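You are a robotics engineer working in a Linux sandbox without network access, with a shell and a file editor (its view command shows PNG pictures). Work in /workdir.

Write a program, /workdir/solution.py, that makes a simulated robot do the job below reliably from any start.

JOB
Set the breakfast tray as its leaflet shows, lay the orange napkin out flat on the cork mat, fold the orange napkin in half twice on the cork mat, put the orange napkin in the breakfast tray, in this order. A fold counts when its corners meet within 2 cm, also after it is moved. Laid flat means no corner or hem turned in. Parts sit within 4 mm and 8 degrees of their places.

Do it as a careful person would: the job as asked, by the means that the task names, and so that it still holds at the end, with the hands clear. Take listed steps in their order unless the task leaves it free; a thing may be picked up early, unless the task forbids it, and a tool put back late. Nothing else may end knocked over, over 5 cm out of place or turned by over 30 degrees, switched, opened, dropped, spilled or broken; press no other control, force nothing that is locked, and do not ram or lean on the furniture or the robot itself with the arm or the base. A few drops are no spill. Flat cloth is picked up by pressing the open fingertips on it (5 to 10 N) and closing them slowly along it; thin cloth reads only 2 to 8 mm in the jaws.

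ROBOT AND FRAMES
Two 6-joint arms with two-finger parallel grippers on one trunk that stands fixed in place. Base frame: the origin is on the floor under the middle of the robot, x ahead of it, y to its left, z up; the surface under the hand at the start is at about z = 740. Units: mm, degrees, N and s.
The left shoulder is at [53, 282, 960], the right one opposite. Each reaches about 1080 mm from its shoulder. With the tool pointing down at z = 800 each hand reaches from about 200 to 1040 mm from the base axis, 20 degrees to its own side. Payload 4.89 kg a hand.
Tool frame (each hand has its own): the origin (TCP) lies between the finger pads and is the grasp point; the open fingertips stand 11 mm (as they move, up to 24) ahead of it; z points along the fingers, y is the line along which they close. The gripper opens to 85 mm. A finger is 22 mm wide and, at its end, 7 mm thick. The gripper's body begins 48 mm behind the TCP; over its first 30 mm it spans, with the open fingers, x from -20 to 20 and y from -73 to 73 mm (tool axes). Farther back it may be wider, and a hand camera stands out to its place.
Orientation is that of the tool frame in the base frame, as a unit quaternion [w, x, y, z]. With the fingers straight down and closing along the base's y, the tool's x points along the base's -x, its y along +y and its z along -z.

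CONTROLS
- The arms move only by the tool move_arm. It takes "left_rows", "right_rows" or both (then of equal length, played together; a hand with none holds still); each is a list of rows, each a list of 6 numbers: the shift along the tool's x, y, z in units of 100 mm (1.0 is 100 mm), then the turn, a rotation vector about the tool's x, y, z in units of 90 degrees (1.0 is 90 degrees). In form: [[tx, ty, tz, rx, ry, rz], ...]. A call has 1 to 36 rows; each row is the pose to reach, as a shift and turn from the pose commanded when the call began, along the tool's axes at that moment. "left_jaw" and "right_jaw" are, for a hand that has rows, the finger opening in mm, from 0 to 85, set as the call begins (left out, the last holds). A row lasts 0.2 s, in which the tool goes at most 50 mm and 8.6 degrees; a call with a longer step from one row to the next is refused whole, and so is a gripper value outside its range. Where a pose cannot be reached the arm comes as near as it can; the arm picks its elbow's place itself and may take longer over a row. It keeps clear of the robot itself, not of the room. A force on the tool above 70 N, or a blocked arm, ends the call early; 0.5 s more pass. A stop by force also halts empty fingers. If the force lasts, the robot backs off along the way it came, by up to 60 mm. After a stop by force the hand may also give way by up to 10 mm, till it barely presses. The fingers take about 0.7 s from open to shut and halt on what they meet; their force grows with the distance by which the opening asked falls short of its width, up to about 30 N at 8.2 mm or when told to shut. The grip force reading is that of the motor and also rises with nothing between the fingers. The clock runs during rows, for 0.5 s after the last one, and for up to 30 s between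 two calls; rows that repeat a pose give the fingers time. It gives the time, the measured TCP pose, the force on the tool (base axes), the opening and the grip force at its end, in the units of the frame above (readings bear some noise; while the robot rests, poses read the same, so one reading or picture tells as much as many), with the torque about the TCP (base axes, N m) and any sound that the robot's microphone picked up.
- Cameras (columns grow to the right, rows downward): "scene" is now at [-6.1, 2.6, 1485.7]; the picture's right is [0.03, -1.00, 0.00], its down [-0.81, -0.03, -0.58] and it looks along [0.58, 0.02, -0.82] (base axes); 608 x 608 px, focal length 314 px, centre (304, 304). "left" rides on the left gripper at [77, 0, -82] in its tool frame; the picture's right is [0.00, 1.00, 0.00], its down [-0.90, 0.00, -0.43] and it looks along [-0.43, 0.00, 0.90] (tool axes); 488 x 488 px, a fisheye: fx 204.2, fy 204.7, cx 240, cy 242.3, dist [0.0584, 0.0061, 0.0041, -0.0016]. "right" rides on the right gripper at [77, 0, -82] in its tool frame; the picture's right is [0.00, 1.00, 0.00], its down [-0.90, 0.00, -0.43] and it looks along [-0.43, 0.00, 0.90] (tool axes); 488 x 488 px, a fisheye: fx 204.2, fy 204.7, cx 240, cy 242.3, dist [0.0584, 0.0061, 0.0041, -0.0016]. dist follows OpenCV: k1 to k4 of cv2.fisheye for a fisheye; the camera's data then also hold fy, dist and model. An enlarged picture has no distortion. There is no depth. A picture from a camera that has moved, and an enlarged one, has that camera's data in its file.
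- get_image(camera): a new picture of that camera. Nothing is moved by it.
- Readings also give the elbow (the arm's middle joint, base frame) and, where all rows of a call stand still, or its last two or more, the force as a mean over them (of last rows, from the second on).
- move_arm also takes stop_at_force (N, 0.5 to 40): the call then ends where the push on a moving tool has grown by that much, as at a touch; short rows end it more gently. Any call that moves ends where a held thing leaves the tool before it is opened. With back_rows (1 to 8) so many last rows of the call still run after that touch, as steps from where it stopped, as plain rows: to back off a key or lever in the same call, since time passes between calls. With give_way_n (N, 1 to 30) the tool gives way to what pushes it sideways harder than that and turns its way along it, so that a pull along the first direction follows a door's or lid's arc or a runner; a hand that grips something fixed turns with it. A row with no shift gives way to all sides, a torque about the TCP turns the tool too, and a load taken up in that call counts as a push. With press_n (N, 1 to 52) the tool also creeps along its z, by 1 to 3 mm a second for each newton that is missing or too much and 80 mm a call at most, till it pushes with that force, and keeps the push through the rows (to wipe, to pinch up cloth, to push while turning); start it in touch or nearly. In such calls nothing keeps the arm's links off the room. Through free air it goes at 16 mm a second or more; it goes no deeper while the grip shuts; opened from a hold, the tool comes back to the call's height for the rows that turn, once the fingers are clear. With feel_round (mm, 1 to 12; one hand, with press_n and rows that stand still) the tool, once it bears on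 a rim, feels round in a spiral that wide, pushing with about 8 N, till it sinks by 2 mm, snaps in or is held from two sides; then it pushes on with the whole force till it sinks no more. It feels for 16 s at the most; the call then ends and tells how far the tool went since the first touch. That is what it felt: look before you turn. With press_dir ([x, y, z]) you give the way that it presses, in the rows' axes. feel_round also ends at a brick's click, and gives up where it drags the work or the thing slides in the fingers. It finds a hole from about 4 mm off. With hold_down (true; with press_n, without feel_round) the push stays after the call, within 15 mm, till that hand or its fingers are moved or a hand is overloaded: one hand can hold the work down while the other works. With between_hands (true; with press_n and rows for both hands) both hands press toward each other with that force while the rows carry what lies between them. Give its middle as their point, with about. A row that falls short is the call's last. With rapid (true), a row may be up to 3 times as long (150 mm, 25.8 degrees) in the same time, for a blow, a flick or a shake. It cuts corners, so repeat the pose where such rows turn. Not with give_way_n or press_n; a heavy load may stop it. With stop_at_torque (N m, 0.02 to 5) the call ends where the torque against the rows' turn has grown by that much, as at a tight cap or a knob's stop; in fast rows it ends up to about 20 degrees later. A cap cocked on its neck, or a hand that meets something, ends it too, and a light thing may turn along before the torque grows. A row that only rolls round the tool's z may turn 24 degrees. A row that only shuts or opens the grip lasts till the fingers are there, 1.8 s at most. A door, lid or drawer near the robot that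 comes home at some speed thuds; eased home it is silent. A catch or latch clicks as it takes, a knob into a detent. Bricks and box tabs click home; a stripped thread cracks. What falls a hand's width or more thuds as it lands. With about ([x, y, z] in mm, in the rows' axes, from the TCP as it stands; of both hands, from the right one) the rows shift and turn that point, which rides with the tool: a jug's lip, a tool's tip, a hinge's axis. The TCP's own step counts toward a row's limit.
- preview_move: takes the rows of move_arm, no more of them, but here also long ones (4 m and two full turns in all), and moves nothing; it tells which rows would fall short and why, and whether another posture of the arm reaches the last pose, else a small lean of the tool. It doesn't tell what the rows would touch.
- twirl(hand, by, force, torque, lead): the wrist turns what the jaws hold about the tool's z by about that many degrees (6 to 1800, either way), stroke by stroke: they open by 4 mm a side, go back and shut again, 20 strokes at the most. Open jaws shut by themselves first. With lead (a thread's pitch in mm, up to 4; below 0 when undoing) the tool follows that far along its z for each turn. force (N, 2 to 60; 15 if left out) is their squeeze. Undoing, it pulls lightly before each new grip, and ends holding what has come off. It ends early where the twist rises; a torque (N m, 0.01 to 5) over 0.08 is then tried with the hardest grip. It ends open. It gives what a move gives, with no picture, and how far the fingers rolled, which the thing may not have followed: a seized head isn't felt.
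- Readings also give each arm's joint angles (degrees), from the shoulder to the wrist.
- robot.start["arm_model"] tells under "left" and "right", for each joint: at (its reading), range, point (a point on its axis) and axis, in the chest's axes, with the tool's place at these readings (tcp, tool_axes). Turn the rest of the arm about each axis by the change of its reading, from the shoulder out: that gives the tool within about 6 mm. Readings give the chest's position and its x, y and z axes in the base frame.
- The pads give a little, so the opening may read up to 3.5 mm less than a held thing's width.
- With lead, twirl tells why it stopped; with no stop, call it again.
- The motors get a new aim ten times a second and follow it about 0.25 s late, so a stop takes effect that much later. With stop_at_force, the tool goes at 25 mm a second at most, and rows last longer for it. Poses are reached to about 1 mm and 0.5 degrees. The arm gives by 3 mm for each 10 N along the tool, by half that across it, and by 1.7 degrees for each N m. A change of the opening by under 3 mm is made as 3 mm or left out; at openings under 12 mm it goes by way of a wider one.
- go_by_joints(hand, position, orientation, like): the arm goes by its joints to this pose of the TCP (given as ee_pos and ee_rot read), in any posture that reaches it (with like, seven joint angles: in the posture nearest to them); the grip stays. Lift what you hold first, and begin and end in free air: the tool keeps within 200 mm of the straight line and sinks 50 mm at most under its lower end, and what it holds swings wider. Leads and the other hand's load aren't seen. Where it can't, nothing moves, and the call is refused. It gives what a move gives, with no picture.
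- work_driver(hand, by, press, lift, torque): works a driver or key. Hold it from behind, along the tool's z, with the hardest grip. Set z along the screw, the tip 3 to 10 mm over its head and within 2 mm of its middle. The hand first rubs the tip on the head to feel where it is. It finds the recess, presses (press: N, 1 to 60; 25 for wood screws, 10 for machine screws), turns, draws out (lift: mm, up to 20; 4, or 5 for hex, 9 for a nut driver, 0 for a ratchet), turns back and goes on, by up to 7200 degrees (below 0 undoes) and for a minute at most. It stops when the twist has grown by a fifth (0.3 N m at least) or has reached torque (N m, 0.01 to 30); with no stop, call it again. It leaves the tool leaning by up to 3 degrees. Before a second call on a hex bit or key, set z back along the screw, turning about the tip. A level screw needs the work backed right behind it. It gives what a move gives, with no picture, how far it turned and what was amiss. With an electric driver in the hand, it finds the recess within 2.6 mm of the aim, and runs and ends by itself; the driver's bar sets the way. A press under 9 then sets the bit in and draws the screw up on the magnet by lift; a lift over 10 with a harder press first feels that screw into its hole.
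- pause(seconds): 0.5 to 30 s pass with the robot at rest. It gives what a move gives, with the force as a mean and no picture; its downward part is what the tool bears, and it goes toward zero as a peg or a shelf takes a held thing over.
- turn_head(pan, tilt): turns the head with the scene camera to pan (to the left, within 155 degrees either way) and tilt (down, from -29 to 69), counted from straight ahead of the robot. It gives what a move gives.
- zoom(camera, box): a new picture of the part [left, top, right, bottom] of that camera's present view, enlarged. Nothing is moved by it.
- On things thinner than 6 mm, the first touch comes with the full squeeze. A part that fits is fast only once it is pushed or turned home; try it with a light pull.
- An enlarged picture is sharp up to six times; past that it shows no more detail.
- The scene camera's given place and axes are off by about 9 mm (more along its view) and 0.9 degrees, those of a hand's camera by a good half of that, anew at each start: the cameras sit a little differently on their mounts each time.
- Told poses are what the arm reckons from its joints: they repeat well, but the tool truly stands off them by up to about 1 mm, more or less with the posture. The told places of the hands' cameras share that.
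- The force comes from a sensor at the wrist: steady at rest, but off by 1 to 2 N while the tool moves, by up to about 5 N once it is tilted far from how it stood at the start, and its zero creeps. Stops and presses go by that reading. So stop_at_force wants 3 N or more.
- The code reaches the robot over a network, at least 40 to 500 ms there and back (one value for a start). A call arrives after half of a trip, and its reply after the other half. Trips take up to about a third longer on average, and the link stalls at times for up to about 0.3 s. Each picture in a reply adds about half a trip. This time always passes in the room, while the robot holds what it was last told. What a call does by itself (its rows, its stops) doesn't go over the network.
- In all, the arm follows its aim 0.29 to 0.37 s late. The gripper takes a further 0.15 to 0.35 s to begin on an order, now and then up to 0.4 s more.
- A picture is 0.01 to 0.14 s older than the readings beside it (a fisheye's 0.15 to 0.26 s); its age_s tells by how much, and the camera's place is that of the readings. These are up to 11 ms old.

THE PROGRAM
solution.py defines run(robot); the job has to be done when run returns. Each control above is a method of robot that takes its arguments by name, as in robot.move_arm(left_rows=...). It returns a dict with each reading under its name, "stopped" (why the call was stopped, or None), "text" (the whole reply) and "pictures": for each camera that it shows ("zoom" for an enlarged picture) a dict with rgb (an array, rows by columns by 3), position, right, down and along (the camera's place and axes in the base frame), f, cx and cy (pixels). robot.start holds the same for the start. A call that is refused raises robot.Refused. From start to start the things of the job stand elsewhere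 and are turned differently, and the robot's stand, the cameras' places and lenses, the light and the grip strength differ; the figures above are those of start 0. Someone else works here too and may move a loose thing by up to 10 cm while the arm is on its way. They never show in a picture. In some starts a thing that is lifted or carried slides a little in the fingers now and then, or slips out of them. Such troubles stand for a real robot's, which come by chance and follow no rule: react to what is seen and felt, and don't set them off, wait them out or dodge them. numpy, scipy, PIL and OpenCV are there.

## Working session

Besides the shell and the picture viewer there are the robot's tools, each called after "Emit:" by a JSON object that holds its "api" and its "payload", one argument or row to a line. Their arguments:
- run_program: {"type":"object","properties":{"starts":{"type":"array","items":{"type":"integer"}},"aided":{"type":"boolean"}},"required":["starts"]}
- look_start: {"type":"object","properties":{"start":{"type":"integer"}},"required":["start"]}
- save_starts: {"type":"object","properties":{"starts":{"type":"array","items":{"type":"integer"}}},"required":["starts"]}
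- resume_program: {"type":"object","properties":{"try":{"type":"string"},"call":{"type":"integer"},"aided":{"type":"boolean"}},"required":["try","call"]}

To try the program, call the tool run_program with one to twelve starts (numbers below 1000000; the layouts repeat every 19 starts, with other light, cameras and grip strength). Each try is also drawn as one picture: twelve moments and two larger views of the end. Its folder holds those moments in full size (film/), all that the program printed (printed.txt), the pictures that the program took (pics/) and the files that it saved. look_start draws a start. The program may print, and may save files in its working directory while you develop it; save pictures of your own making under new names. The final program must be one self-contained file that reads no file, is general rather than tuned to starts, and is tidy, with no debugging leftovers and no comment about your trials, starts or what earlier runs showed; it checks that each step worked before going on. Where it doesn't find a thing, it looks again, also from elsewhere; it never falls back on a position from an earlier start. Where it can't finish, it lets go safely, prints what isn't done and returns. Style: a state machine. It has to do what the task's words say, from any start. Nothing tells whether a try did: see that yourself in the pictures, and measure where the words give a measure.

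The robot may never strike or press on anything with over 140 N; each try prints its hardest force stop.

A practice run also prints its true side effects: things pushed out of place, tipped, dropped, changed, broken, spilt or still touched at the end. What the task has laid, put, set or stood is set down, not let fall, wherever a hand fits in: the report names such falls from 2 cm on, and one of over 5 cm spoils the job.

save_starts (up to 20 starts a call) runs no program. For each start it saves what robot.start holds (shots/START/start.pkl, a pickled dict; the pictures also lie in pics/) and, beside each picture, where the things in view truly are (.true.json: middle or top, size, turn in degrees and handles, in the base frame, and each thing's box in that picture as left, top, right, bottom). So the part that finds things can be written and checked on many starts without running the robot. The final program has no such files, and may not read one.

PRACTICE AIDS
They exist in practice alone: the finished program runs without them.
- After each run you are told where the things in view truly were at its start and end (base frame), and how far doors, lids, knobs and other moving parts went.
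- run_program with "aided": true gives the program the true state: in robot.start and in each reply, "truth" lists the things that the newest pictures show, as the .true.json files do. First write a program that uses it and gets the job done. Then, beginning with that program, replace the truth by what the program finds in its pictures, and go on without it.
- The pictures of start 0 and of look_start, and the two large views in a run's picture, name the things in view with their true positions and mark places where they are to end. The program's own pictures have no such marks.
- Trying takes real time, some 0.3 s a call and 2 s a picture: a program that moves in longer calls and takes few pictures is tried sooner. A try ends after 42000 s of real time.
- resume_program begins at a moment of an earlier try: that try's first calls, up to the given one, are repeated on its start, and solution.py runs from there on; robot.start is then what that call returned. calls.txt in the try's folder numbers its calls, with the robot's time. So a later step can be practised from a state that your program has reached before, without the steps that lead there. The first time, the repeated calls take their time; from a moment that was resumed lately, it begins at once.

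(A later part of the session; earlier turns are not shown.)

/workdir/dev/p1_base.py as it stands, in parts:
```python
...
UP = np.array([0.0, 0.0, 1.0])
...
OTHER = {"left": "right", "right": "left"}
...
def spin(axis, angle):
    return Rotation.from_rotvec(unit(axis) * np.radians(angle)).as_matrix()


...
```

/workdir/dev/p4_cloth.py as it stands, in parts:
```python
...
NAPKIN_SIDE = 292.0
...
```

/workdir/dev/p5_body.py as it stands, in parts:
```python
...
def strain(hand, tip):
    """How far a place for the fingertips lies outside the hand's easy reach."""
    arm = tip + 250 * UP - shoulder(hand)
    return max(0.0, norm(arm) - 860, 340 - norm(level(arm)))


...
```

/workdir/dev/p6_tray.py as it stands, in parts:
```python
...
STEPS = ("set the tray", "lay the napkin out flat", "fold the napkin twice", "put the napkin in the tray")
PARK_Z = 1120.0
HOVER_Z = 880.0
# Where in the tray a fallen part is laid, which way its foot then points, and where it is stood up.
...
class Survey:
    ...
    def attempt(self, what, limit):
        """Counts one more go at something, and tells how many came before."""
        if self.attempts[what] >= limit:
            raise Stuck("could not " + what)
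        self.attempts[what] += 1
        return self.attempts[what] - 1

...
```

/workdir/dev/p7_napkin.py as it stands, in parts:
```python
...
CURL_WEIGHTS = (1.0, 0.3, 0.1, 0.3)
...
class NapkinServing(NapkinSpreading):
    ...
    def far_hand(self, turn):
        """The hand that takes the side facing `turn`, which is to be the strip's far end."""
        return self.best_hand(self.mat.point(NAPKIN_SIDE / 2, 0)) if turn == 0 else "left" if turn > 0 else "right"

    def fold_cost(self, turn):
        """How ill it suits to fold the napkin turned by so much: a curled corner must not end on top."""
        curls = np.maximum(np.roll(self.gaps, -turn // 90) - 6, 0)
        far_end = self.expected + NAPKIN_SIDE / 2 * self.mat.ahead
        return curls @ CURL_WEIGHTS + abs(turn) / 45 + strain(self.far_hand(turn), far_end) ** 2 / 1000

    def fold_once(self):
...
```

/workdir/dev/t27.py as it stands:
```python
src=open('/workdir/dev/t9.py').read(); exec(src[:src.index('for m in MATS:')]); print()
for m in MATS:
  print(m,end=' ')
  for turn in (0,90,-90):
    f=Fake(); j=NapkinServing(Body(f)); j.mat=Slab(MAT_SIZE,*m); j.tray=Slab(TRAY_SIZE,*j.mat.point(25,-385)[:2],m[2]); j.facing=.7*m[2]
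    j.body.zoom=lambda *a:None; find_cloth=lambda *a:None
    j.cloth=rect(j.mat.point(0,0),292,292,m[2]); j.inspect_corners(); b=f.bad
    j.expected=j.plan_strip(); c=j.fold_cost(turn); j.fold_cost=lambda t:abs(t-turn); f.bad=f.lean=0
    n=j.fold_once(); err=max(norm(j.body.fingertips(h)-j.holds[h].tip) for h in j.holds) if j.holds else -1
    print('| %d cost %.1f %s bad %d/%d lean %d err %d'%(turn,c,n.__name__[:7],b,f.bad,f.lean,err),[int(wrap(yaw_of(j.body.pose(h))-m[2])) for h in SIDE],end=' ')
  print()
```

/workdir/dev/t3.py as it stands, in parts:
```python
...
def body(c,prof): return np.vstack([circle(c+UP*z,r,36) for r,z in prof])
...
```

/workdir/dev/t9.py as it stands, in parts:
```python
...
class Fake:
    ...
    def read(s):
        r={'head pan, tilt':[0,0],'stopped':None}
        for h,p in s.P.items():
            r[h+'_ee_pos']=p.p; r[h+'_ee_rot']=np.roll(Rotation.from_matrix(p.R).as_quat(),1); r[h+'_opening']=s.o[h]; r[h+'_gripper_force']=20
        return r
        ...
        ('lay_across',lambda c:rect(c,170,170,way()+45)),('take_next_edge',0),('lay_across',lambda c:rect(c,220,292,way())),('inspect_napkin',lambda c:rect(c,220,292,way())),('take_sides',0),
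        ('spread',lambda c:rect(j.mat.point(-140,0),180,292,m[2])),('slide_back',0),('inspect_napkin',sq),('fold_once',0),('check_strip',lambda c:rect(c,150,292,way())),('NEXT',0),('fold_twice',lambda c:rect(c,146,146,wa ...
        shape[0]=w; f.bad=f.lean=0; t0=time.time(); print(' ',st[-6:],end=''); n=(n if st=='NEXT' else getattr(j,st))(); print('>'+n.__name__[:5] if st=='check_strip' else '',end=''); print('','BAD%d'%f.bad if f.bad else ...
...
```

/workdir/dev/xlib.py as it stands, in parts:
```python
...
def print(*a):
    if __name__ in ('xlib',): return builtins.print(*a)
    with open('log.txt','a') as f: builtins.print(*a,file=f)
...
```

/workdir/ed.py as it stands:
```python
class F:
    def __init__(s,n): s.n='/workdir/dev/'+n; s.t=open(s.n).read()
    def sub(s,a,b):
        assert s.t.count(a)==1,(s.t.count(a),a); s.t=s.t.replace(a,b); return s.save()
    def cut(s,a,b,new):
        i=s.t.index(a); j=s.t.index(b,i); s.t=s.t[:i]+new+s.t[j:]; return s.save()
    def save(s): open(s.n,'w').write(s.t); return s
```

```bash
cd /workdir && python3 - <<'E'
from ed import F
F('p7_napkin.py').sub('''        far_end = self.expected + NAPKIN_SIDE / 2 * self.mat.ahead
        return curls @ CURL_WEIGHTS + abs(turn) / 45 + strain(self.far_hand(turn), far_end) ** 2 / 1000
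''','''        far, half = self.far_hand(turn), NAPKIN_SIDE / 2 * self.mat.ahead
        places = (far, self.expected + half), (OTHER[far], self.cloth.centre - spin(UP, turn) @ half)
        return curls @ CURL_WEIGHTS + abs(turn) / 45 + sum(strain(*place) ** 2 for place in places) / 1000
''')
E
python3 dev/t27.py | grep -o "^([^)]*)\|| -\?[0-9]* cost [0-9.]*" | tr '\n' ' ' | sed 's/(/\n(/g'; echo; python3 dev/t9.py | tail -26 | cut -c1-330; cat dev/dbg.py; for d in runs/07[0-3]_*; do echo $d $(tail -1 $d/calls.txt | cut -c1-40) $(grep -c "STATE inspect_napkin" $d/log.txt); done
```

```text
(463, 125, 0) | 0 cost 0.0 | 90 cost 2.0 | -90 cost 2.0 
(613, -25, 0) | 0 cost 0.0 | 90 cost 2.0 | -90 cost 2.0 
(663, -486, -45) | 0 cost 7.4 | 90 cost 78.1 | -90 cost 46.0 
(663, -25, 0) | 0 cost 0.0 | 90 cost 2.0 | -90 cost 2.0 
(663, 125, 0) | 0 cost 0.0 | 90 cost 2.0 | -90 cost 2.0 
(663, 175, 0) | 0 cost 0.0 | 90 cost 2.0 | -90 cost 2.5 
(713, 25, 0) | 0 cost 0.0 | 90 cost 2.0 | -90 cost 2.0 
(713, 75, 0) | 0 cost 0.0 | 90 cost 2.0 | -90 cost 2.0 
(713, 125, 0) | 0 cost 0.0 | 90 cost 2.0 | -90 cost 2.3 
(763, 125, 0) | 0 cost 0.0 | 90 cost 2.0 | -90 cost 6.7 
(813, 75, 0) | 0 cost 0.2 | 90 cost 2.2 | -90 cost 8.8 
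(813, 125, 0) | 0 cost 0.0 | 90 cost 2.0 | -90 cost 14.0 
(813, 175, 0) | 0 cost 0.0 | 90 cost 2.3 | -90 cost 21.1 
0 [763.0, 125.0];1 [663.0, 175.0];2 [613.0, -25.0];3 [713.0, 125.0];4 [663.0, 125.0];5 [713.0, 25.0];6 [763.0, 125.0];7 [713.0, 25.0];8 [663.0, 125.0];9 [813.0, 75.0];10 [463.0, 125.0];11 [813.0, 175.0];12 [813.0, 125.0];13 [813.0, 125.0];14 [663.0, -486.0];15 [663.0, -25.0];16 [813.0, 75.0];17 [713.0, 75.0];18 [713.0, 125.0];(4
  e_heap   ;  aw_out [ [0. 0.] 105]   ;  e_edge   ;  aw_out [ [ 30. -30.] 105]   ;  e_edge   ;  across [ [-60.  30.] -15]   ;  t_edge   ;  across [ [-30.  -0.] 0]   ;  napkin   ;  _sides   ;  spread [ [-44.  -0.] 180]  lean34 ;  e_back   ;  napkin   ;  d_once

# ---- dev logging
import time, pickle, traceback
np.set_printoptions(precision=1, suppress=True, linewidth=200)
T0=time.time()
def LOG(*a):
    with open('log.txt','a') as f: print(*a,file=f)
class Spy:
    def __init__(s,r):
        s._r=r; s.start=r.start; s.Refused=r.Refused; s.n=0; s.truth=r.start.get('truth'); s.t=0; s.npic=0
        if 'left_ee_pos' not in s.start: s.start=s.pause(seconds=0.5)
    def thing(s,n,key='centre'): return next((t for t in s.truth or [] if t['name']==n and key in t),None)
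    def __getattr__(s,name):
        def call(**k):
            r=getattr(s._r,name)(**k); s.n+=1; s.t=r.get('time_s',s.t)
            if r.get('truth'): s.truth=r['truth']
            m=f"  [{s.n} {s.t}s r{time.time()-T0:.0f}] {name} "+' '.join(f"{a.replace('left','l').replace('right','r')}={len(v) if a.endswith('rows') else (round(v,1) if isinstance(v,float) else v)}" for a,v in k.items() if a!='box')
            for h in SIDE:
                if h+'_rows' in k and h+'_ee_pos' in r: m+=f" | {h[0]} {r[h+'_ee_pos']} o{r[h+'_opening']} g{r[h+'_gripper_force']} F{r[h+'_ft_force']}"
            if r['pictures']: s.npic+=1; m+=f' PIC{s.npic}'
            for l in r['text'].split('\n'):
                if not l.startswith(('time_s','left_','right_','chest','head','left joints','right joints','taken')) and 'has an f' not in l and l.strip(): m+='\n     TEXT '+l[:200]
            t=s.thing('orange napkin')
            if t and t.get('own_corners')!=s.__dict__.get('last'):
                s.last=t.get('own_corners'); m+=f"\n     nap {[[int(v) for v in c] for c in t['own_corners']]} {t.get('lies_open')} {t.get('top_z')}"
            LOG(m); return r
        return call
def traced(name,fmt=str):
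    f=globals()[name]
    def g(*a,**k):
        r=f(*a,**k); LOG('    ->',name,fmt(r)); return r
    globals()[name]=g
traced('find_things',lambda r:[(t.kind,np.round(t.foot,1).tolist()) for t in r]); traced('triangulate'); traced('paleness')
traced('refine_slab',lambda r:(np.round(r[0].place,2).tolist(),round(r[1],2)))
def _cal(r):
    pickle.dump((r[0],r[1].place,r[2].place),open('cal.pkl','wb')); return ({k:np.round(v,3).tolist() for k,v in r[0].items()},np.round(r[1].place,2).tolist(),np.round(r[2].place,2).tolist(),round(r[3],2))
traced('calibrate',_cal)
def drive(job,state,until=(),limit=1e9,real=1e9):
    try:
        while state is not None and state.__name__ not in until and job.body.robot.t<limit and time.time()-T0<real:
            LOG('STATE',state.__name__); STATE[0]=state.__name__; n=state.__name__; state=state()
            if n.startswith(('fold_','check_s','inspect_n','press_top')) and job.cloth:
                report(job,n)
                if not n.startswith('ins'):
                    h=min(SIDE,key=lambda h:job.body.pose(h).p[2])
                    for p in ([np.array(job.body.robot.thing('orange napkin')['own_corners'][0])] if n!='fold_once' and job.body.robot.truth else []):
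                        v=job.body.zoom(h,circle(p,60)); NPIC[0]+=1; cv2.imwrite('c%02dz.jpg'%NPIC[0],np.uint8(np.clip(v.rgb[...,::-1],0,255)))
    except Exception:
        LOG(traceback.format_exc()); print(traceback.format_exc()[-200:])
    return state

NPIC=[0]; STATE=['']
_fc=find_cloth
def find_cloth(view,around,half):
    cl=_fc(view,around,half); im=np.uint8(np.clip(view.rgb,0,255)); NPIC[0]+=1
    if cl:
        for c in cl.corners():
            a,b=np.int32(view.project(np.array([c.tip,c.tip-12*heading(c.inward)])))
            cv2.line(im,a,b,(0,255,0),2); cv2.putText(im,'%d'%c.angle,b,0,.6,(255,255,255),2)
        LOG('    -> cloth',NPIC[0],'area %.3f'%(cl.area/NAPKIN_SIDE**2),[(np.round(c.tip[:2]).tolist(),int(c.angle)) for c in cl.corners()] if half>100 else '')
    cv2.putText(im,STATE[0],(5,480),0,.8,(255,255,0),2)
    cv2.imwrite('c%02d%s.jpg'%(NPIC[0],'w' if half>100 else 'h'),im[...,::-1]); return cl

def snap(job,p,r=60):
    v=job.body.zoom('scene',circle(p,r)); NPIC[0]+=1; cv2.imwrite('c%02ds.jpg'%NPIC[0],np.uint8(np.clip(v.rgb[...,::-1],0,255)))
def report(job,what):
    t=job.body.robot.thing('orange napkin'); cl=job.cloth; f=cl.frame()
    m=f"RESULT {what} sides {norm(f-np.roll(f,1,0))} gaps {np.array([cl.gap_to(p) for p in f])}"
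    if t:
        C=np.array(t['own_corners']); m+=f" | open {t['lies_open']} top {t['top_z']} z {C[:,2]} d01,12,23,30,02,13 {np.array([norm(C[a]-C[b]) for a,b in ((0,1),(1,2),(2,3),(3,0),(0,2),(1,3))])}"
    LOG(m)
_tt=ClothHandling.tauten
def _tauten(job):
    g=_tt(job); LOG('    -> TAUT gain %.0f span %.0f'%(g,norm(job.holds['left'].tip-job.holds['right'].tip)),job.body.readings['left_ft_force'],job.body.readings['right_ft_force']); return g
ClothHandling.tauten=_tauten
_cg=NapkinSpreading.inspect_corners
def inspect_corners(job):
    r=_cg(job); LOG('GAPS FR FL NL NR',[round(g) for g in np.roll(job.gaps,-1)],''.join('B' if job.cloth.is_blunt(job.cloth.corner_facing(heading(job.mat.yaw+a))) else '-' for a in (-45,45,135,-135))); return r
NapkinSpreading.inspect_corners=inspect_corners
_fh=NapkinServing.fold_once
def fold_once(job):
    job.expected=job.plan_strip(); LOG('TURN',min((0,90,-90),key=job.fold_cost),[round(job.fold_cost(t),1) for t in (0,90,-90)]); return _fh(job)
NapkinServing.fold_once=fold_once
runs/070_start132 378 774.3 s zoom 5
runs/071_start132 439 908.7 s zoom 8
runs/072_start1010 306 594.7 s move_arm 3
runs/072_start1017 566 1236.3 s move_arm 7
runs/072_start133 281 530.8 s move_arm 4
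runs/072_start134 338 744.7 s move_arm 5
runs/072_start135 408 792.6 s move_arm 6
runs/072_start136 281 543.8 s move_arm 4
runs/072_start137 269 525.7 s move_arm 4
runs/072_start138 342 752.3 s move_arm 5
runs/072_start139 298 613.3 s move_arm 3
runs/072_start140 294 545.5 s move_arm 3
runs/072_start143 535 977.0 s move_arm 6
runs/072_start500107 294 697.4 s move_arm 3
runs/073_start141 459 907.2 s move_arm 4
runs/073_start142 390 904.6 s move_arm 5
runs/073_start144 298 584.5 s move_arm 4
runs/073_start145 337 688.6 s move_arm 3
runs/073_start147 511 1237.6 s move_arm 4
runs/073_start148 317 664.9 s move_arm 5
runs/073_start149 97 161.8 s move_arm 0
runs/073_start150 300 597.4 s move_arm 4
runs/073_start151 320 665.0 s move_arm 4
runs/073_start154 326 691.2 s move_arm 4
runs/073_start156 576 1613.9 s move_arm 32
runs/073_start162 282 544.2 s move_arm 3Traceback (most recent call last):
  File "/workdir/dev/t9.py", line 45, in <module>
    shape[0]=w; f.bad=f.lean=0; t0=time.time(); print(' ',st[-6:],end=''); n=(n if st=='NEXT' else getattr(j,st))(); print('>'+n.__name__[:5] if st=='check_strip' else '',end=''); print('','BAD%d'%f.bad if f.bad else '','lean%d'%f.lean if f.lean>1 else '','%.0fs'%(time.time()-t0) if time.time()-t0>1 else '',end=';')
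                                                                             ~~~~~~~~~~~~~~~~~~~~~~~~~~~~~~~~~~~~^^
  File "/workdir/dev/p7_napkin.py", line 503, in fold_once
    mat, half, turn = self.mat, NAPKIN_SIDE / 2, min((0, 90, -90), key=self.fold_cost)
                                                 ~~~^^^^^^^^^^^^^^^^^^^^^^^^^^^^^^^^^^
  File "/workdir/dev/p7_napkin.py", line 498, in fold_cost
    return curls @ CURL_WEIGHTS + abs(turn) / 45 + sum(strain(*place) ** 2 for place in places) / 1000
           ~~~~~~^~~~~~~~~~~~~~
ValueError: matmul: Input operand 1 has a mismatch in its core dimension 0, with gufunc signature (n?,k),(k,m?)->(n?,m?) (size 4 is different from 0)
```

```bash
cd /workdir && python3 - <<'E'
from ed import F
F('t9.py').sub("('inspect_napkin',sq),('fold_once',0)","('inspect_napkin',sq),('inspect_corners',lambda c:None),('fold_once',0)").sub("r={'head pan, tilt':[0,0],'stopped':None}","r={'head pan, tilt':[0,0],'stopped':None,'time_s':0}")
F('p6_tray.py').sub('''        if self.attempts[what] >= limit:
''','''        if self.attempts[what] >= limit or self.body.readings["time_s"] > LONGEST_SECONDS:
''').sub('''PARK_Z = 1120.0
''','''LONGEST_SECONDS = 2400.0
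PARK_Z = 1120.0
''')
E
python3 dev/t9.py | tail -26 | cut -c1-400 | grep -c BAD;  python3 dev/t9.py | grep -B1 BAD | cut -c1-420; python3 -c "
import pickle; s=pickle.load(open('shots/0/start.pkl','rb')); print([k for k in s])"; ./mk p1_base.py p2_see.py p3_parts.py p4_cloth.py p5_body.py p6_tray.py p7_napkin.py p9_main.py; wc -l solution.py; python3 -m pyflakes solution.py; cp -r dev keep/dev074
```

```text
2
    [13.7 78.8 15.8 96.6 89.5 13.7]
    [13.7 78.3 14.7 94.9 89.5 13.7] BAD2 lean2 ;  napkin  lean2 ;  orners   ;  d_once [ [-98.  73.] -90]  lean12 ;  _strip>scoop   ;  NEXT  lean55 ;  _twice  lean55 ;  serve  lean4 ;  served   ;
--
    [ 29.8  78.   15.7  93.7  86.  -90.2]
    [ 29.8  77.9  15.5  93.3  86.  -90.2] BAD2 lean4 ;  across [ [-120.   30.] -15]  lean6 ;  t_edge   ;  across [ [-120.  -30.] 0]  lean8 ;  napkin   ;  _sides   ;  spread [ [-44.  -0.] 180]  lean6 ;  e_back   ;  napkin   ;  orners   ;  d_once [ [-98.  73.] -90]  lean8 ;  _strip>scoop   ;  NEXT  lean55 ;  _twice  lean55 ;  serve  lean4 ;  served   ;
['stopped', 'text', 'time_s', 'left_ee_pos', 'left_ee_rot', 'left_ft_force', 'left_moment', 'left_opening', 'left_gripper_force', 'left_joint angles', 'left_elbow', 'right_ee_pos', 'right_ee_rot', 'right_ft_force', 'right_moment', 'right_opening', 'right_gripper_force', 'right_joint angles', 'right_elbow', 'chest position', 'chest axes', 'head pan, tilt', 'pictures', 'arm_model']
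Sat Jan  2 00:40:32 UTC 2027
1949 solution.py
python3.13: No module named pyflakes
```

Emit:
{"api": "run_program", "payload": {
  "starts": [163,164,165,166,167,168,169,170,171,172,173,174]
}}

```text
start 163: the program ran to its end; ended at 778 s after 373 calls; force stops 0; side effects: none; picture: runs/074_start163/film.png
truly, at the start (base frame, mm): egg cup middle [749.0, -420.0, 763.0], turned -77.0 degrees; boiled egg middle [675.0, -278.0, 767.0], turned -47.0 degrees; salt pot middle [633.0, -57.0, 768.0], turned -101.0 degrees; pepper pot middle [627.0, -119.0, 768.0], turned -100.0 degrees; little jam jar middle [645.0, -186.0, 762.0], turned -13.0 degrees; orange napkin middle [843.0, 474.0, 759.0], its own corners [[812.0, 479.0, 743.0], [851.0, 384.0, 742.0], [792.0, 528.0, 764.0], [805.0, 546.0, 741.0]], 20% lying open; cork mat top [813.0, 175.0, 743.0], turned -90.0 degrees; breakfast tray top [838.0, -170.0, 746.0], turned -90.0 degrees; egg ring middle [656.0, -352.0, 746.0], turned -90.0 degrees; breakfast tray middle [838.0, -210.0, 752.0], turned -90.0 degrees
truly, at the end (base frame, mm): egg cup middle [917.0, -329.0, 769.0], turned -75.0 degrees; boiled egg middle [917.0, -329.0, 797.0], turned -45.0 degrees; salt pot middle [805.0, -329.0, 774.0], turned -128.0 degrees; pepper pot middle [752.0, -328.0, 774.0], turned -100.0 degrees; little jam jar middle [860.0, -329.0, 768.0], turned -2.0 degrees; orange napkin middle [835.0, -179.0, 750.0], its own corners [[789.0, -93.0, 751.0], [789.0, -93.0, 748.0], [790.0, -95.0, 747.0], [788.0, -93.0, 755.0]], 25% lying open; cork mat top [813.0, 175.0, 743.0], turned -90.0 degrees; breakfast tray top [837.0, -170.0, 746.0], turned -90.0 degrees

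start 164: the program ran to its end; ended at 812 s after 364 calls; force stops 0; side effects: none; picture: runs/074_start164/film.png
truly, at the start (base frame, mm): egg cup middle [635.0, -317.0, 763.0], turned -136.0 degrees; boiled egg middle [649.0, -492.0, 767.0], turned 72.0 degrees; salt pot middle [673.0, -117.0, 768.0], turned -19.0 degrees; pepper pot middle [612.0, -147.0, 768.0], turned 69.0 degrees; little jam jar middle [676.0, -193.0, 762.0], turned -30.0 degrees; orange napkin middle [791.0, 414.0, 759.0], its own corners [[752.0, 440.0, 741.0], [764.0, 333.0, 743.0], [877.0, 357.0, 750.0], [798.0, 519.0, 741.0]], 27% lying open; cork mat top [813.0, 125.0, 743.0], turned -90.0 degrees; breakfast tray top [838.0, -220.0, 746.0], turned -90.0 degrees; egg ring middle [656.0, -402.0, 746.0], turned -90.0 degrees; breakfast tray middle [838.0, -260.0, 752.0], turned -90.0 degrees
truly, at the end (base frame, mm): egg cup middle [916.0, -381.0, 769.0], turned -136.0 degrees; boiled egg middle [916.0, -381.0, 797.0], turned -120.0 degrees; salt pot middle [805.0, -380.0, 774.0], turned -19.0 degrees; pepper pot middle [752.0, -380.0, 774.0], turned 69.0 degrees; little jam jar middle [859.0, -380.0, 768.0], turned -32.0 degrees; orange napkin middle [819.0, -231.0, 749.0], its own corners [[755.0, -156.0, 748.0], [757.0, -154.0, 748.0], [756.0, -158.0, 754.0], [756.0, -157.0, 747.0]], 26% lying open; cork mat top [813.0, 125.0, 743.0], turned -90.0 degrees; breakfast tray top [837.0, -220.0, 746.0], turned -90.0 degrees

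start 165: the program ran to its end; ended at 825 s after 404 calls; force stops 0; side effects: none; picture: runs/074_start165/film.png
truly, at the start (base frame, mm): egg cup middle [676.0, -323.0, 763.0], turned -90.0 degrees; boiled egg middle [697.0, -495.0, 767.0], turned 25.0 degrees; salt pot middle [614.0, -178.0, 768.0], turned -75.0 degrees; pepper pot middle [650.0, -85.0, 768.0], turned -9.0 degrees; little jam jar middle [674.0, -253.0, 762.0], turned -64.0 degrees; orange napkin middle [879.0, 426.0, 762.0], its own corners [[844.0, 438.0, 743.0], [888.0, 346.0, 742.0], [842.0, 396.0, 780.0], [838.0, 506.0, 741.0]], 18% lying open; cork mat top [813.0, 125.0, 743.0], turned -90.0 degrees; breakfast tray top [838.0, -220.0, 746.0], turned -90.0 degrees; egg ring middle [656.0, -402.0, 746.0], turned -90.0 degrees; breakfast tray middle [838.0, -260.0, 752.0], turned -90.0 degrees
truly, at the end (base frame, mm): egg cup middle [916.0, -380.0, 769.0], turned -133.0 degrees; boiled egg middle [916.0, -380.0, 797.0], turned 25.0 degrees; salt pot middle [806.0, -379.0, 774.0], turned -63.0 degrees; pepper pot middle [751.0, -379.0, 774.0], turned -9.0 degrees; little jam jar middle [859.0, -379.0, 768.0], turned -64.0 degrees; orange napkin middle [835.0, -216.0, 750.0], its own corners [[796.0, -124.0, 747.0], [798.0, -127.0, 755.0], [794.0, -128.0, 755.0], [800.0, -129.0, 755.0]], 26% lying open; cork mat top [813.0, 125.0, 743.0], turned -90.0 degrees; breakfast tray top [837.0, -220.0, 746.0], turned -90.0 degrees

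start 166: the program ran to its end; ended at 550 s after 288 calls; force stops 0; side effects: none; picture: runs/074_start166/film.png
truly, at the start (base frame, mm): egg cup middle [248.0, -669.0, 763.0], turned -108.0 degrees; boiled egg middle [295.0, -572.0, 767.0], turned 139.0 degrees; salt pot middle [380.0, -494.0, 768.0], turned -135.0 degrees; pepper pot middle [352.0, -542.0, 768.0], turned -121.0 degrees; little jam jar middle [320.0, -634.0, 762.0], turned -144.0 degrees; orange napkin middle [854.0, -250.0, 763.0], its own corners [[865.0, -211.0, 741.0], [785.0, -297.0, 743.0], [850.0, -216.0, 767.0], [958.0, -195.0, 741.0]], 20% lying open; cork mat top [663.0, -486.0, 743.0], turned -135.0 degrees; breakfast tray top [437.0, -748.0, 746.0], turned -135.0 degrees; breakfast tray middle [409.0, -776.0, 752.0], turned -135.0 degrees
truly, at the end (base frame, mm): egg cup middle [381.0, -916.0, 769.0], turned -109.0 degrees; boiled egg middle [381.0, -916.0, 797.0], turned 119.0 degrees; salt pot middle [303.0, -836.0, 774.0], turned -104.0 degrees; pepper pot middle [265.0, -799.0, 774.0], turned -121.0 degrees; little jam jar middle [341.0, -874.0, 768.0], turned -144.0 degrees; orange napkin middle [443.0, -742.0, 750.0], its own corners [[482.0, -648.0, 748.0], [475.0, -657.0, 751.0], [479.0, -651.0, 751.0], [481.0, -649.0, 751.0]], 26% lying open; cork mat top [663.0, -486.0, 743.0], turned -135.0 degrees; breakfast tray top [437.0, -747.0, 746.0], turned -135.0 degrees; egg ring middle [180.0, -748.0, 746.0], turned -135.0 degrees; breakfast tray middle [409.0, -775.0, 752.0], turned -135.0 degrees

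start 167: the program ran to its end; ended at 1074 s after 485 calls; force stops 0; side effects: none; picture: runs/074_start167/film.png
truly, at the start (base frame, mm): egg cup middle [500.0, -469.0, 763.0], turned -94.0 degrees; boiled egg middle [535.0, -650.0, 767.0], turned -106.0 degrees; salt pot middle [523.0, -261.0, 768.0], turned -31.0 degrees; pepper pot middle [501.0, -324.0, 768.0], turned 58.0 degrees; little jam jar middle [512.0, -405.0, 762.0], turned -91.0 degrees; orange napkin middle [691.0, 272.0, 760.0], its own corners [[650.0, 294.0, 742.0], [703.0, 197.0, 743.0], [687.0, 369.0, 761.0], [646.0, 351.0, 741.0]], 19% lying open; cork mat top [663.0, -25.0, 743.0], turned -90.0 degrees; breakfast tray top [688.0, -370.0, 746.0], turned -90.0 degrees; breakfast tray middle [688.0, -410.0, 752.0], turned -90.0 degrees; egg ring middle [506.0, -552.0, 746.0], turned -90.0 degrees
truly, at the end (base frame, mm): egg cup middle [767.0, -531.0, 769.0], turned -135.0 degrees; boiled egg middle [767.0, -531.0, 797.0], turned -106.0 degrees; salt pot middle [656.0, -530.0, 774.0], turned -31.0 degrees; pepper pot middle [602.0, -529.0, 774.0], turned 57.0 degrees; little jam jar middle [710.0, -530.0, 768.0], turned -90.0 degrees; orange napkin middle [674.0, -382.0, 750.0], its own corners [[618.0, -303.0, 747.0], [621.0, -306.0, 753.0], [625.0, -300.0, 753.0], [625.0, -304.0, 754.0]], 25% lying open; cork mat top [663.0, -25.0, 743.0], turned -90.0 degrees; breakfast tray top [687.0, -370.0, 746.0], turned -90.0 degrees; rack post middle [543.0, 720.0, 872.0], turned -90.0 degrees; rack post middle [613.0, 720.0, 872.0], turned -90.0 degrees; rack post middle [683.0, 720.0, 872.0], turned -90.0 degrees; egg ring middle [506.0, -552.0, 746.0],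 turned -90.0 degrees; rack post middle [753.0, 720.0, 872.0], turned -90.0 degrees

start 168: the program ran to its end; ended at 1052 s after 443 calls; force stops 0; side effects: none; picture: runs/074_start168/film.png
truly, at the start (base frame, mm): egg cup middle [662.0, -384.0, 763.0], turned -93.0 degrees; boiled egg middle [661.0, -506.0, 771.0], turned -78.0 degrees; salt pot middle [605.0, -87.0, 768.0], turned -94.0 degrees; pepper pot middle [677.0, -232.0, 768.0], turned 162.0 degrees; little jam jar middle [641.0, -306.0, 762.0], turned -81.0 degrees; orange napkin middle [854.0, 369.0, 760.0], its own corners [[823.0, 384.0, 741.0], [879.0, 289.0, 741.0], [840.0, 369.0, 776.0], [837.0, 489.0, 741.0]], 23% lying open; cork mat top [813.0, 75.0, 743.0], turned -90.0 degrees; breakfast tray top [838.0, -270.0, 746.0], turned -90.0 degrees; egg ring middle [661.0, -506.0, 746.0], turned -78.0 degrees; breakfast tray middle [838.0, -310.0, 752.0], turned -90.0 degrees
truly, at the end (base frame, mm): egg cup middle [919.0, -429.0, 769.0], turned -93.0 degrees; boiled egg middle [919.0, -429.0, 797.0], turned -77.0 degrees; salt pot middle [807.0, -429.0, 774.0], turned -94.0 degrees; pepper pot middle [754.0, -429.0, 774.0], turned 162.0 degrees; little jam jar middle [861.0, -429.0, 768.0], turned -81.0 degrees; orange napkin middle [841.0, -253.0, 750.0], its own corners [[792.0, -160.0, 748.0], [793.0, -158.0, 747.0], [800.0, -172.0, 751.0], [802.0, -171.0, 751.0]], 27% lying open; cork mat top [813.0, 75.0, 743.0], turned -90.0 degrees; breakfast tray top [838.0, -270.0, 746.0], turned -90.0 degrees; rack post middle [693.0, 820.0, 872.0], turned -90.0 degrees; egg ring middle [661.0, -506.0, 746.0], turned -77.0 degrees

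start 169: the program ran to its end; ended at 528 s after 273 calls; force stops 0; side effects: none; picture: runs/074_start169/film.png
truly, at the start (base frame, mm): egg cup middle [545.0, -355.0, 763.0], turned -94.0 degrees; boiled egg middle [585.0, -555.0, 767.0], turned 112.0 degrees; salt pot middle [558.0, -160.0, 768.0], turned 160.0 degrees; pepper pot middle [528.0, -221.0, 768.0], turned -87.0 degrees; little jam jar middle [541.0, -290.0, 762.0], turned -92.0 degrees; orange napkin middle [702.0, 375.0, 759.0], its own corners [[662.0, 389.0, 741.0], [683.0, 289.0, 742.0], [725.0, 470.0, 754.0], [678.0, 458.0, 741.0]], 22% lying open; cork mat top [713.0, 75.0, 743.0], turned -90.0 degrees; breakfast tray top [738.0, -270.0, 746.0], turned -90.0 degrees; breakfast tray middle [738.0, -310.0, 752.0], turned -90.0 degrees; egg ring middle [556.0, -452.0, 746.0], turned -90.0 degrees
truly, at the end (base frame, mm): egg cup middle [820.0, -429.0, 769.0], turned -53.0 degrees; boiled egg middle [820.0, -429.0, 797.0], turned 113.0 degrees; salt pot middle [707.0, -429.0, 774.0], turned 160.0 degrees; pepper pot middle [654.0, -428.0, 774.0], turned -87.0 degrees; little jam jar middle [762.0, -428.0, 768.0], turned -93.0 degrees; orange napkin middle [737.0, -280.0, 749.0], its own corners [[694.0, -194.0, 747.0], [696.0, -195.0, 748.0], [688.0, -191.0, 750.0], [688.0, -195.0, 751.0]], 26% lying open; cork mat top [713.0, 75.0, 743.0], turned -90.0 degrees; breakfast tray top [738.0, -270.0, 746.0], turned -90.0 degrees; rack post middle [593.0, 820.0, 872.0], turned -90.0 degrees; rack post middle [663.0, 820.0, 872.0], turned -90.0 degrees; egg ring middle [556.0, -452.0, 746.0], turned -90.0 degrees

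start 170: the program ran to its end; ended at 370 s after 214 calls; force stops 0; side effects: none; picture: runs/074_start170/film.png
truly, at the start (base frame, mm): egg cup middle [574.0, -320.0, 763.0], turned -86.0 degrees; boiled egg middle [617.0, -505.0, 767.0], turned 174.0 degrees; salt pot middle [559.0, -115.0, 768.0], turned 152.0 degrees; pepper pot middle [561.0, -185.0, 768.0], turned 82.0 degrees; little jam jar middle [575.0, -249.0, 762.0], turned -103.0 degrees; orange napkin middle [700.0, 451.0, 761.0], its own corners [[663.0, 457.0, 741.0], [720.0, 365.0, 741.0], [637.0, 474.0, 747.0], [657.0, 535.0, 741.0]], 20% lying open; cork mat top [713.0, 125.0, 743.0], turned -90.0 degrees; breakfast tray top [738.0, -220.0, 746.0], turned -90.0 degrees; egg ring middle [556.0, -402.0, 746.0], turned -90.0 degrees; breakfast tray middle [738.0, -260.0, 752.0], turned -90.0 degrees
truly, at the end (base frame, mm): egg cup middle [809.0, -384.0, 769.0], turned -83.0 degrees; boiled egg middle [810.0, -384.0, 797.0], turned 174.0 degrees; salt pot middle [700.0, -382.0, 774.0], turned 159.0 degrees; pepper pot middle [654.0, -381.0, 774.0], turned 69.0 degrees; little jam jar middle [752.0, -383.0, 768.0], turned -84.0 degrees; orange napkin middle [700.0, 451.0, 761.0], its own corners [[663.0, 457.0, 741.0], [720.0, 365.0, 741.0], [637.0, 474.0, 747.0], [657.0, 535.0, 741.0]], 20% lying open; cork mat top [713.0, 125.0, 743.0], turned -90.0 degrees; breakfast tray top [731.0, -223.0, 746.0], turned -91.0 degrees; rack post middle [593.0, 870.0, 872.0], turned -90.0 degrees; egg ring middle [556.0, -402.0, 746.0], turned -90.0 degrees; rack post middle [663.0, 870.0, 872.0], turned -90.0 degrees
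Stopped: could not seat the pepper pot. Not done: set the tray, lay the napkin out flat, fold the napkin twice, put the napkin in the tray.

start 171: the program ran to its end; ended at 898 s after 426 calls; force stops 0; side effects: none; picture: runs/074_start171/film.png
truly, at the start (base frame, mm): egg cup middle [620.0, -327.0, 763.0], turned -99.0 degrees; boiled egg middle [646.0, -480.0, 767.0], turned 27.0 degrees; salt pot middle [620.0, -168.0, 768.0], turned 9.0 degrees; pepper pot middle [616.0, -104.0, 768.0], turned 99.0 degrees; little jam jar middle [578.0, -243.0, 762.0], turned 9.0 degrees; orange napkin middle [728.0, 420.0, 760.0], its own corners [[690.0, 433.0, 743.0], [741.0, 335.0, 743.0], [768.0, 535.0, 752.0], [696.0, 510.0, 740.0]], 22% lying open; cork mat top [763.0, 125.0, 743.0], turned -90.0 degrees; breakfast tray top [788.0, -220.0, 746.0], turned -90.0 degrees; breakfast tray middle [788.0, -260.0, 752.0], turned -90.0 degrees; egg ring middle [606.0, -402.0, 746.0], turned -90.0 degrees; breakfast tray leaflet middle [1066.0, -170.0, 873.0], turned -90.0 degrees
truly, at the end (base frame, mm): egg cup middle [869.0, -380.0, 769.0], turned -99.0 degrees; boiled egg middle [869.0, -380.0, 797.0], turned 163.0 degrees; salt pot middle [758.0, -381.0, 774.0], turned 9.0 degrees; pepper pot middle [704.0, -381.0, 774.0], turned 99.0 degrees; little jam jar middle [810.0, -381.0, 768.0], turned 9.0 degrees; orange napkin middle [784.0, -230.0, 750.0], its own corners [[738.0, -144.0, 752.0], [739.0, -145.0, 755.0], [737.0, -148.0, 747.0], [736.0, -145.0, 747.0]], 25% lying open; cork mat top [763.0, 125.0, 743.0], turned -90.0 degrees; breakfast tray top [788.0, -221.0, 746.0], turned -90.0 degrees; rack post middle [643.0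, 870.0, 872.0], turned -90.0 degrees; egg ring middle [606.0, -402.0, 746.0], turned -90.0 degrees

start 172: the program ran to its end; ended at 984 s after 419 calls; force stops 0; side effects: none; picture: runs/074_start172/film.png
truly, at the start (base frame, mm): egg cup middle [499.0, -271.0, 763.0], turned -81.0 degrees; boiled egg middle [517.0, -383.0, 771.0], turned -94.0 degrees; salt pot middle [513.0, -181.0, 768.0], turned -163.0 degrees; pepper pot middle [530.0, -61.0, 768.0], turned -5.0 degrees; little jam jar middle [514.0, -457.0, 762.0], turned 66.0 degrees; orange napkin middle [657.0, 454.0, 758.0], its own corners [[615.0, 467.0, 745.0], [640.0, 379.0, 741.0], [657.0, 536.0, 756.0], [644.0, 545.0, 741.0]], 20% lying open; cork mat top [663.0, 175.0, 743.0], turned -90.0 degrees; breakfast tray top [688.0, -170.0, 746.0], turned -90.0 degrees; breakfast tray middle [688.0, -210.0, 752.0], turned -90.0 degrees; egg ring middle [517.0, -383.0, 746.0], turned -94.0 degrees; breakfast tray leaflet middle [981.0, -174.0, 873.0], turned -92.0 degrees
truly, at the end (base frame, mm): egg cup middle [767.0, -329.0, 769.0], turned -79.0 degrees; boiled egg middle [767.0, -329.0, 798.0], turned -95.0 degrees; salt pot middle [655.0, -329.0, 774.0], turned -164.0 degrees; pepper pot middle [602.0, -329.0, 774.0], turned -5.0 degrees; little jam jar middle [710.0, -329.0, 768.0], turned 65.0 degrees; orange napkin middle [686.0, -168.0, 749.0], its own corners [[647.0, -76.0, 748.0], [654.0, -81.0, 753.0], [654.0, -74.0, 753.0], [648.0, -79.0, 752.0]], 26% lying open; cork mat top [663.0, 175.0, 743.0], turned -90.0 degrees; breakfast tray top [687.0, -170.0, 746.0], turned -90.0 degrees; egg ring middle [517.0, -383.0, 746.0], turned -94.0 degrees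; brownie middle [588.0, -762.0, 762.0], turned -87.0 degrees; rack post middle [543.0, 920.0, 872.0], turned -90.0 degrees; rack post middle [613.0, 920.0, 872.0], turned -90.0 degrees

start 173: the program ran to its end; ended at 644 s after 347 calls; force stops 0; side effects: none; picture: runs/074_start173/film.png
truly, at the start (base frame, mm): egg cup middle [447.0, -326.0, 763.0], turned 118.0 degrees; boiled egg middle [447.0, -642.0, 767.0], turned 97.0 degrees; salt pot middle [469.0, -488.0, 768.0], turned 155.0 degrees; pepper pot middle [407.0, -242.0, 768.0], turned 135.0 degrees; little jam jar middle [456.0, -409.0, 762.0], turned 104.0 degrees; orange napkin middle [592.0, 258.0, 761.0], its own corners [[566.0, 282.0, 741.0], [604.0, 178.0, 743.0], [542.0, 284.0, 741.0], [581.0, 364.0, 741.0]], 19% lying open; cork mat top [613.0, -25.0, 743.0], turned -90.0 degrees; breakfast tray top [638.0, -370.0, 746.0], turned -90.0 degrees; egg ring middle [456.0, -552.0, 746.0], turned -90.0 degrees; breakfast tray middle [638.0, -410.0, 752.0], turned -90.0 degrees; breakfast tray leaflet middle [922.0, -429.0, 873.0], turned -83.0 degrees
truly, at the end (base frame, mm): egg cup middle [712.0, -532.0, 769.0], turned 117.0 degrees; boiled egg middle [712.0, -532.0, 797.0], turned 96.0 degrees; salt pot middle [600.0, -531.0, 774.0], turned 154.0 degrees; pepper pot middle [547.0, -531.0, 774.0], turned 129.0 degrees; little jam jar middle [655.0, -532.0, 768.0], turned 86.0 degrees; orange napkin middle [618.0, -385.0, 749.0], its own corners [[560.0, -303.0, 755.0], [566.0, -304.0, 748.0], [566.0, -304.0, 747.0], [562.0, -304.0, 756.0]], 26% lying open; cork mat top [613.0, -25.0, 743.0], turned -90.0 degrees; breakfast tray top [633.0, -372.0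, 746.0], turned -91.0 degrees; rack post middle [493.0, 720.0, 872.0], turned -90.0 degrees; rack post middle [563.0, 720.0, 872.0], turned -90.0 degrees; rack post middle [633.0, 720.0, 872.0], turned -90.0 degrees; egg ring middle [456.0, -552.0, 746.0], turned -90.0 degrees; rack post middle [703.0, 720.0, 872.0], turned -90.0 degrees

start 174: the program ran to its end; ended at 686 s after 314 calls; force stops 0; side effects: none; picture: runs/074_start174/film.png
truly, at the start (base frame, mm): egg cup middle [571.0, -322.0, 763.0], turned 68.0 degrees; boiled egg middle [647.0, -475.0, 771.0], turned -109.0 degrees; salt pot middle [564.0, -122.0, 768.0], turned -96.0 degrees; pepper pot middle [552.0, -205.0, 768.0], turned -65.0 degrees; little jam jar middle [554.0, -532.0, 762.0], turned -89.0 degrees; orange napkin middle [789.0, 429.0, 760.0], its own corners [[772.0, 451.0, 741.0], [758.0, 347.0, 742.0], [908.0, 485.0, 741.0], [837.0, 514.0, 741.0]], 26% lying open; cork mat top [713.0, 125.0, 743.0], turned -90.0 degrees; breakfast tray top [738.0, -220.0, 746.0], turned -90.0 degrees; breakfast tray middle [738.0, -260.0, 752.0], turned -90.0 degrees; egg ring middle [647.0, -475.0, 746.0], turned -109.0 degrees
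truly, at the end (base frame, mm): egg cup middle [820.0, -378.0, 769.0], turned 57.0 degrees; boiled egg middle [821.0, -379.0, 797.0], turned -121.0 degrees; salt pot middle [709.0, -379.0, 774.0], turned -96.0 degrees; pepper pot middle [656.0, -380.0, 774.0], turned -65.0 degrees; little jam jar middle [764.0, -379.0, 768.0], turned -89.0 degrees; orange napkin middle [722.0, -229.0, 749.0], its own corners [[661.0, -154.0, 748.0], [661.0, -155.0, 747.0], [655.0, -156.0, 755.0], [657.0, -151.0, 751.0]], 27% lying open; cork mat top [713.0, 125.0, 743.0], turned -90.0 degrees; breakfast tray top [739.0, -220.0, 746.0], turned -90.0 degrees; rack post middle [593.0, 870.0, 872.0], turned -90.0 degrees; egg ring middle [651.0, -478.0, 746.0], turned -110.0 degrees; rack post middle [663.0, 870.0, 872.0], turned -90.0 degrees
```

```bash
cd /workdir; ls runs/074_start170 runs/074_start170/pics | head -30; ls runs/074_start170/pics | wc -l; head -c 1500 runs/074_start170/calls.txt; echo; sed -n 95,214p runs/074_start170/calls.txt | cut -c1-110 | awk '{printf "%s | ", $0} NR%3==0{print ""}'
```

```text
runs/074_start170:
calls.txt
film
film.png
pics
printed.txt
solution.py

runs/074_start170/pics:
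000_left.json
000_left.png
000_right.json
000_right.png
000_scene.json
000_scene.png
002_left.json
002_left.png
005_right.json
005_right.png
006_zoom.json
006_zoom.png
008_zoom.json
008_zoom.png
011_zoom.json
011_zoom.png
012_zoom.json
012_zoom.png
015_zoom.json
015_zoom.png
016_zoom.json
94
1 3.3 s move_arm
2 3.5 s get_image
3 7.7 s move_arm
4 8.0 s get_image
5 8.5 s zoom
6 12.4 s move_arm
7 12.8 s zoom
8 16.7 s move_arm
9 17.1 s zoom
10 17.6 s zoom
11 21.5 s move_arm
12 21.8 s zoom
13 22.4 s zoom
14 26.6 s move_arm
15 27.0 s zoom
16 27.4 s zoom
17 32.9 s move_arm
18 33.2 s zoom
19 33.8 s zoom
20 34.6 s zoom
21 37.5 s move_arm
22 37.8 s zoom
23 41.9 s move_arm
24 42.3 s zoom
25 43.8 s move_arm
26 46.9 s move_arm
27 48.5 s move_arm
28 50.2 s move_arm
29 52.2 s move_arm
30 55.7 s move_arm
31 56.0 s zoom
32 56.6 s zoom
33 57.4 s zoom
34 60.2 s move_arm
35 60.7 s zoom
36 63.7 s move_arm
37 64.0 s zoom
38 65.3 s move_arm
39 68.5 s move_arm
40 70.7 s move_arm
41 72.3 s move_arm
42 77.3 s move_arm
43 77.6 s zoom
44 79.2 s move_arm
45 81.8 s move_arm
46 84.2 s move_arm
47 85.4 s move_arm
48 86.5 s move_arm
49 87.7 s move_arm
50 88.9 s move_arm
51 90.8 s move_arm
52 92.0 s move_arm
53 93.2 s move_arm
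54 94.3 s move_arm
55 95.5 s move_arm
56 96.6 s move_arm
57 98.4 s move_arm
58 100.1 s move_arm
59 102.1 s move_arm
60 102.5 s zoom
61 105.6 s move_arm
62 106.0 s zoom
63 109.1 s move_arm
64 109.4 s zoom
65 110.9 s move_arm
66 114.1 s move_arm
67 115.6 s move_arm
68 117.2 s move_arm
69 124.0 s move_arm
70 124.3 s zoom
71 126.3 s move_arm
72 129.2 s move_arm
73 133.2 s move_arm
74 134.8 s move_arm
75 136.5 s move_arm
76 136.9 s zoom
77 140.7 s move_arm
78 141.0 s zoom
79 144.5 s move_arm
80 144.9 s zoom
81 146.3 s move_arm
82 149.3 s move_arm
83 150.8 s move_arm
84 152.6 s mo
95 171.6 s move_arm | 96 173.2 s move_arm | 97 175.2 s move_arm | 
98 175.5 s zoom | 99 179.8 s move_arm | 100 180.2 s zoom | 
101 184.3 s move_arm | 102 184.6 s zoom | 103 187.7 s move_arm | 
104 188.1 s zoom | 105 191.1 s move_arm | 106 191.4 s zoom | 
107 193.0 s move_arm | 108 196.1 s move_arm | 109 197.9 s move_arm | 
110 199.6 s move_arm | 111 204.5 s move_arm | 112 204.9 s zoom | 
113 206.5 s move_arm | 114 210.1 s move_arm | 115 212.5 s move_arm | 
116 213.7 s move_arm | 117 214.8 s move_arm | 118 216.0 s move_arm | 
119 217.2 s move_arm | 120 218.3 s move_arm | 121 220.1 s move_arm | 
122 221.7 s move_arm | 123 223.7 s move_arm | 124 224.0 s zoom | 
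125 227.9 s move_arm | 126 228.3 s zoom | 127 231.5 s move_arm | 
128 231.8 s zoom | 129 233.2 s move_arm | 130 236.3 s move_arm | 
131 238.1 s move_arm | 132 239.7 s move_arm | 133 244.2 s move_arm | 
134 244.6 s zoom | 135 246.2 s move_arm | 136 250.4 s move_arm | 
137 252.7 s move_arm | 138 253.9 s move_arm | 139 255.0 s move_arm | 
140 257.2 s move_arm | 141 258.4 s move_arm | 142 259.5 s move_arm | 
143 261.5 s move_arm | 144 262.6 s move_arm | 145 263.8 s move_arm | 
146 265.0 s move_arm | 147 267.0 s move_arm | 148 268.1 s move_arm | 
149 269.3 s move_arm | 150 270.5 s move_arm | 151 271.6 s move_arm | 
152 272.8 s move_arm | 153 274.9 s move_arm | 154 276.3 s move_arm | 
155 277.9 s move_arm | 156 279.9 s move_arm | 157 280.2 s zoom | 
158 281.5 s move_arm | 159 284.4 s move_arm | 160 286.2 s move_arm | 
161 288.4 s move_arm | 162 289.6 s move_arm | 163 290.7 s move_arm | 
164 291.9 s move_arm | 165 293.0 s move_arm | 166 294.2 s move_arm | 
167 296.1 s move_arm | 168 297.5 s move_arm | 169 299.0 s move_arm | 
170 301.0 s move_arm | 171 301.3 s zoom | 172 302.6 s move_arm | 
173 305.8 s move_arm | 174 307.4 s move_arm | 175 309.6 s move_arm | 
176 310.7 s move_arm | 177 311.9 s move_arm | 178 313.0 s move_arm | 
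179 314.2 s move_arm | 180 315.4 s move_arm | 181 317.1 s move_arm | 
182 318.8 s move_arm | 183 320.5 s move_arm | 184 322.5 s move_arm | 
185 322.8 s zoom | 186 324.1 s move_arm | 187 327.0 s move_arm | 
188 328.8 s move_arm | 189 330.9 s move_arm | 190 332.1 s move_arm | 
191 333.3 s move_arm | 192 334.5 s move_arm | 193 335.6 s move_arm | 
194 336.8 s move_arm | 195 338.5 s move_arm | 196 339.8 s move_arm | 
197 341.4 s move_arm | 198 343.4 s move_arm | 199 343.7 s zoom | 
200 345.0 s move_arm | 201 348.1 s move_arm | 202 349.9 s move_arm | 
203 352.1 s move_arm | 204 353.2 s move_arm | 205 354.4 s move_arm | 
206 355.6 s move_arm | 207 356.7 s move_arm | 208 357.9 s move_arm | 
209 359.7 s move_arm | 210 361.2 s move_arm | 211 363.2 s move_arm | 
212 365.2 s move_arm | 213 365.5 s zoom | 214 370.1 s move_arm | 
```

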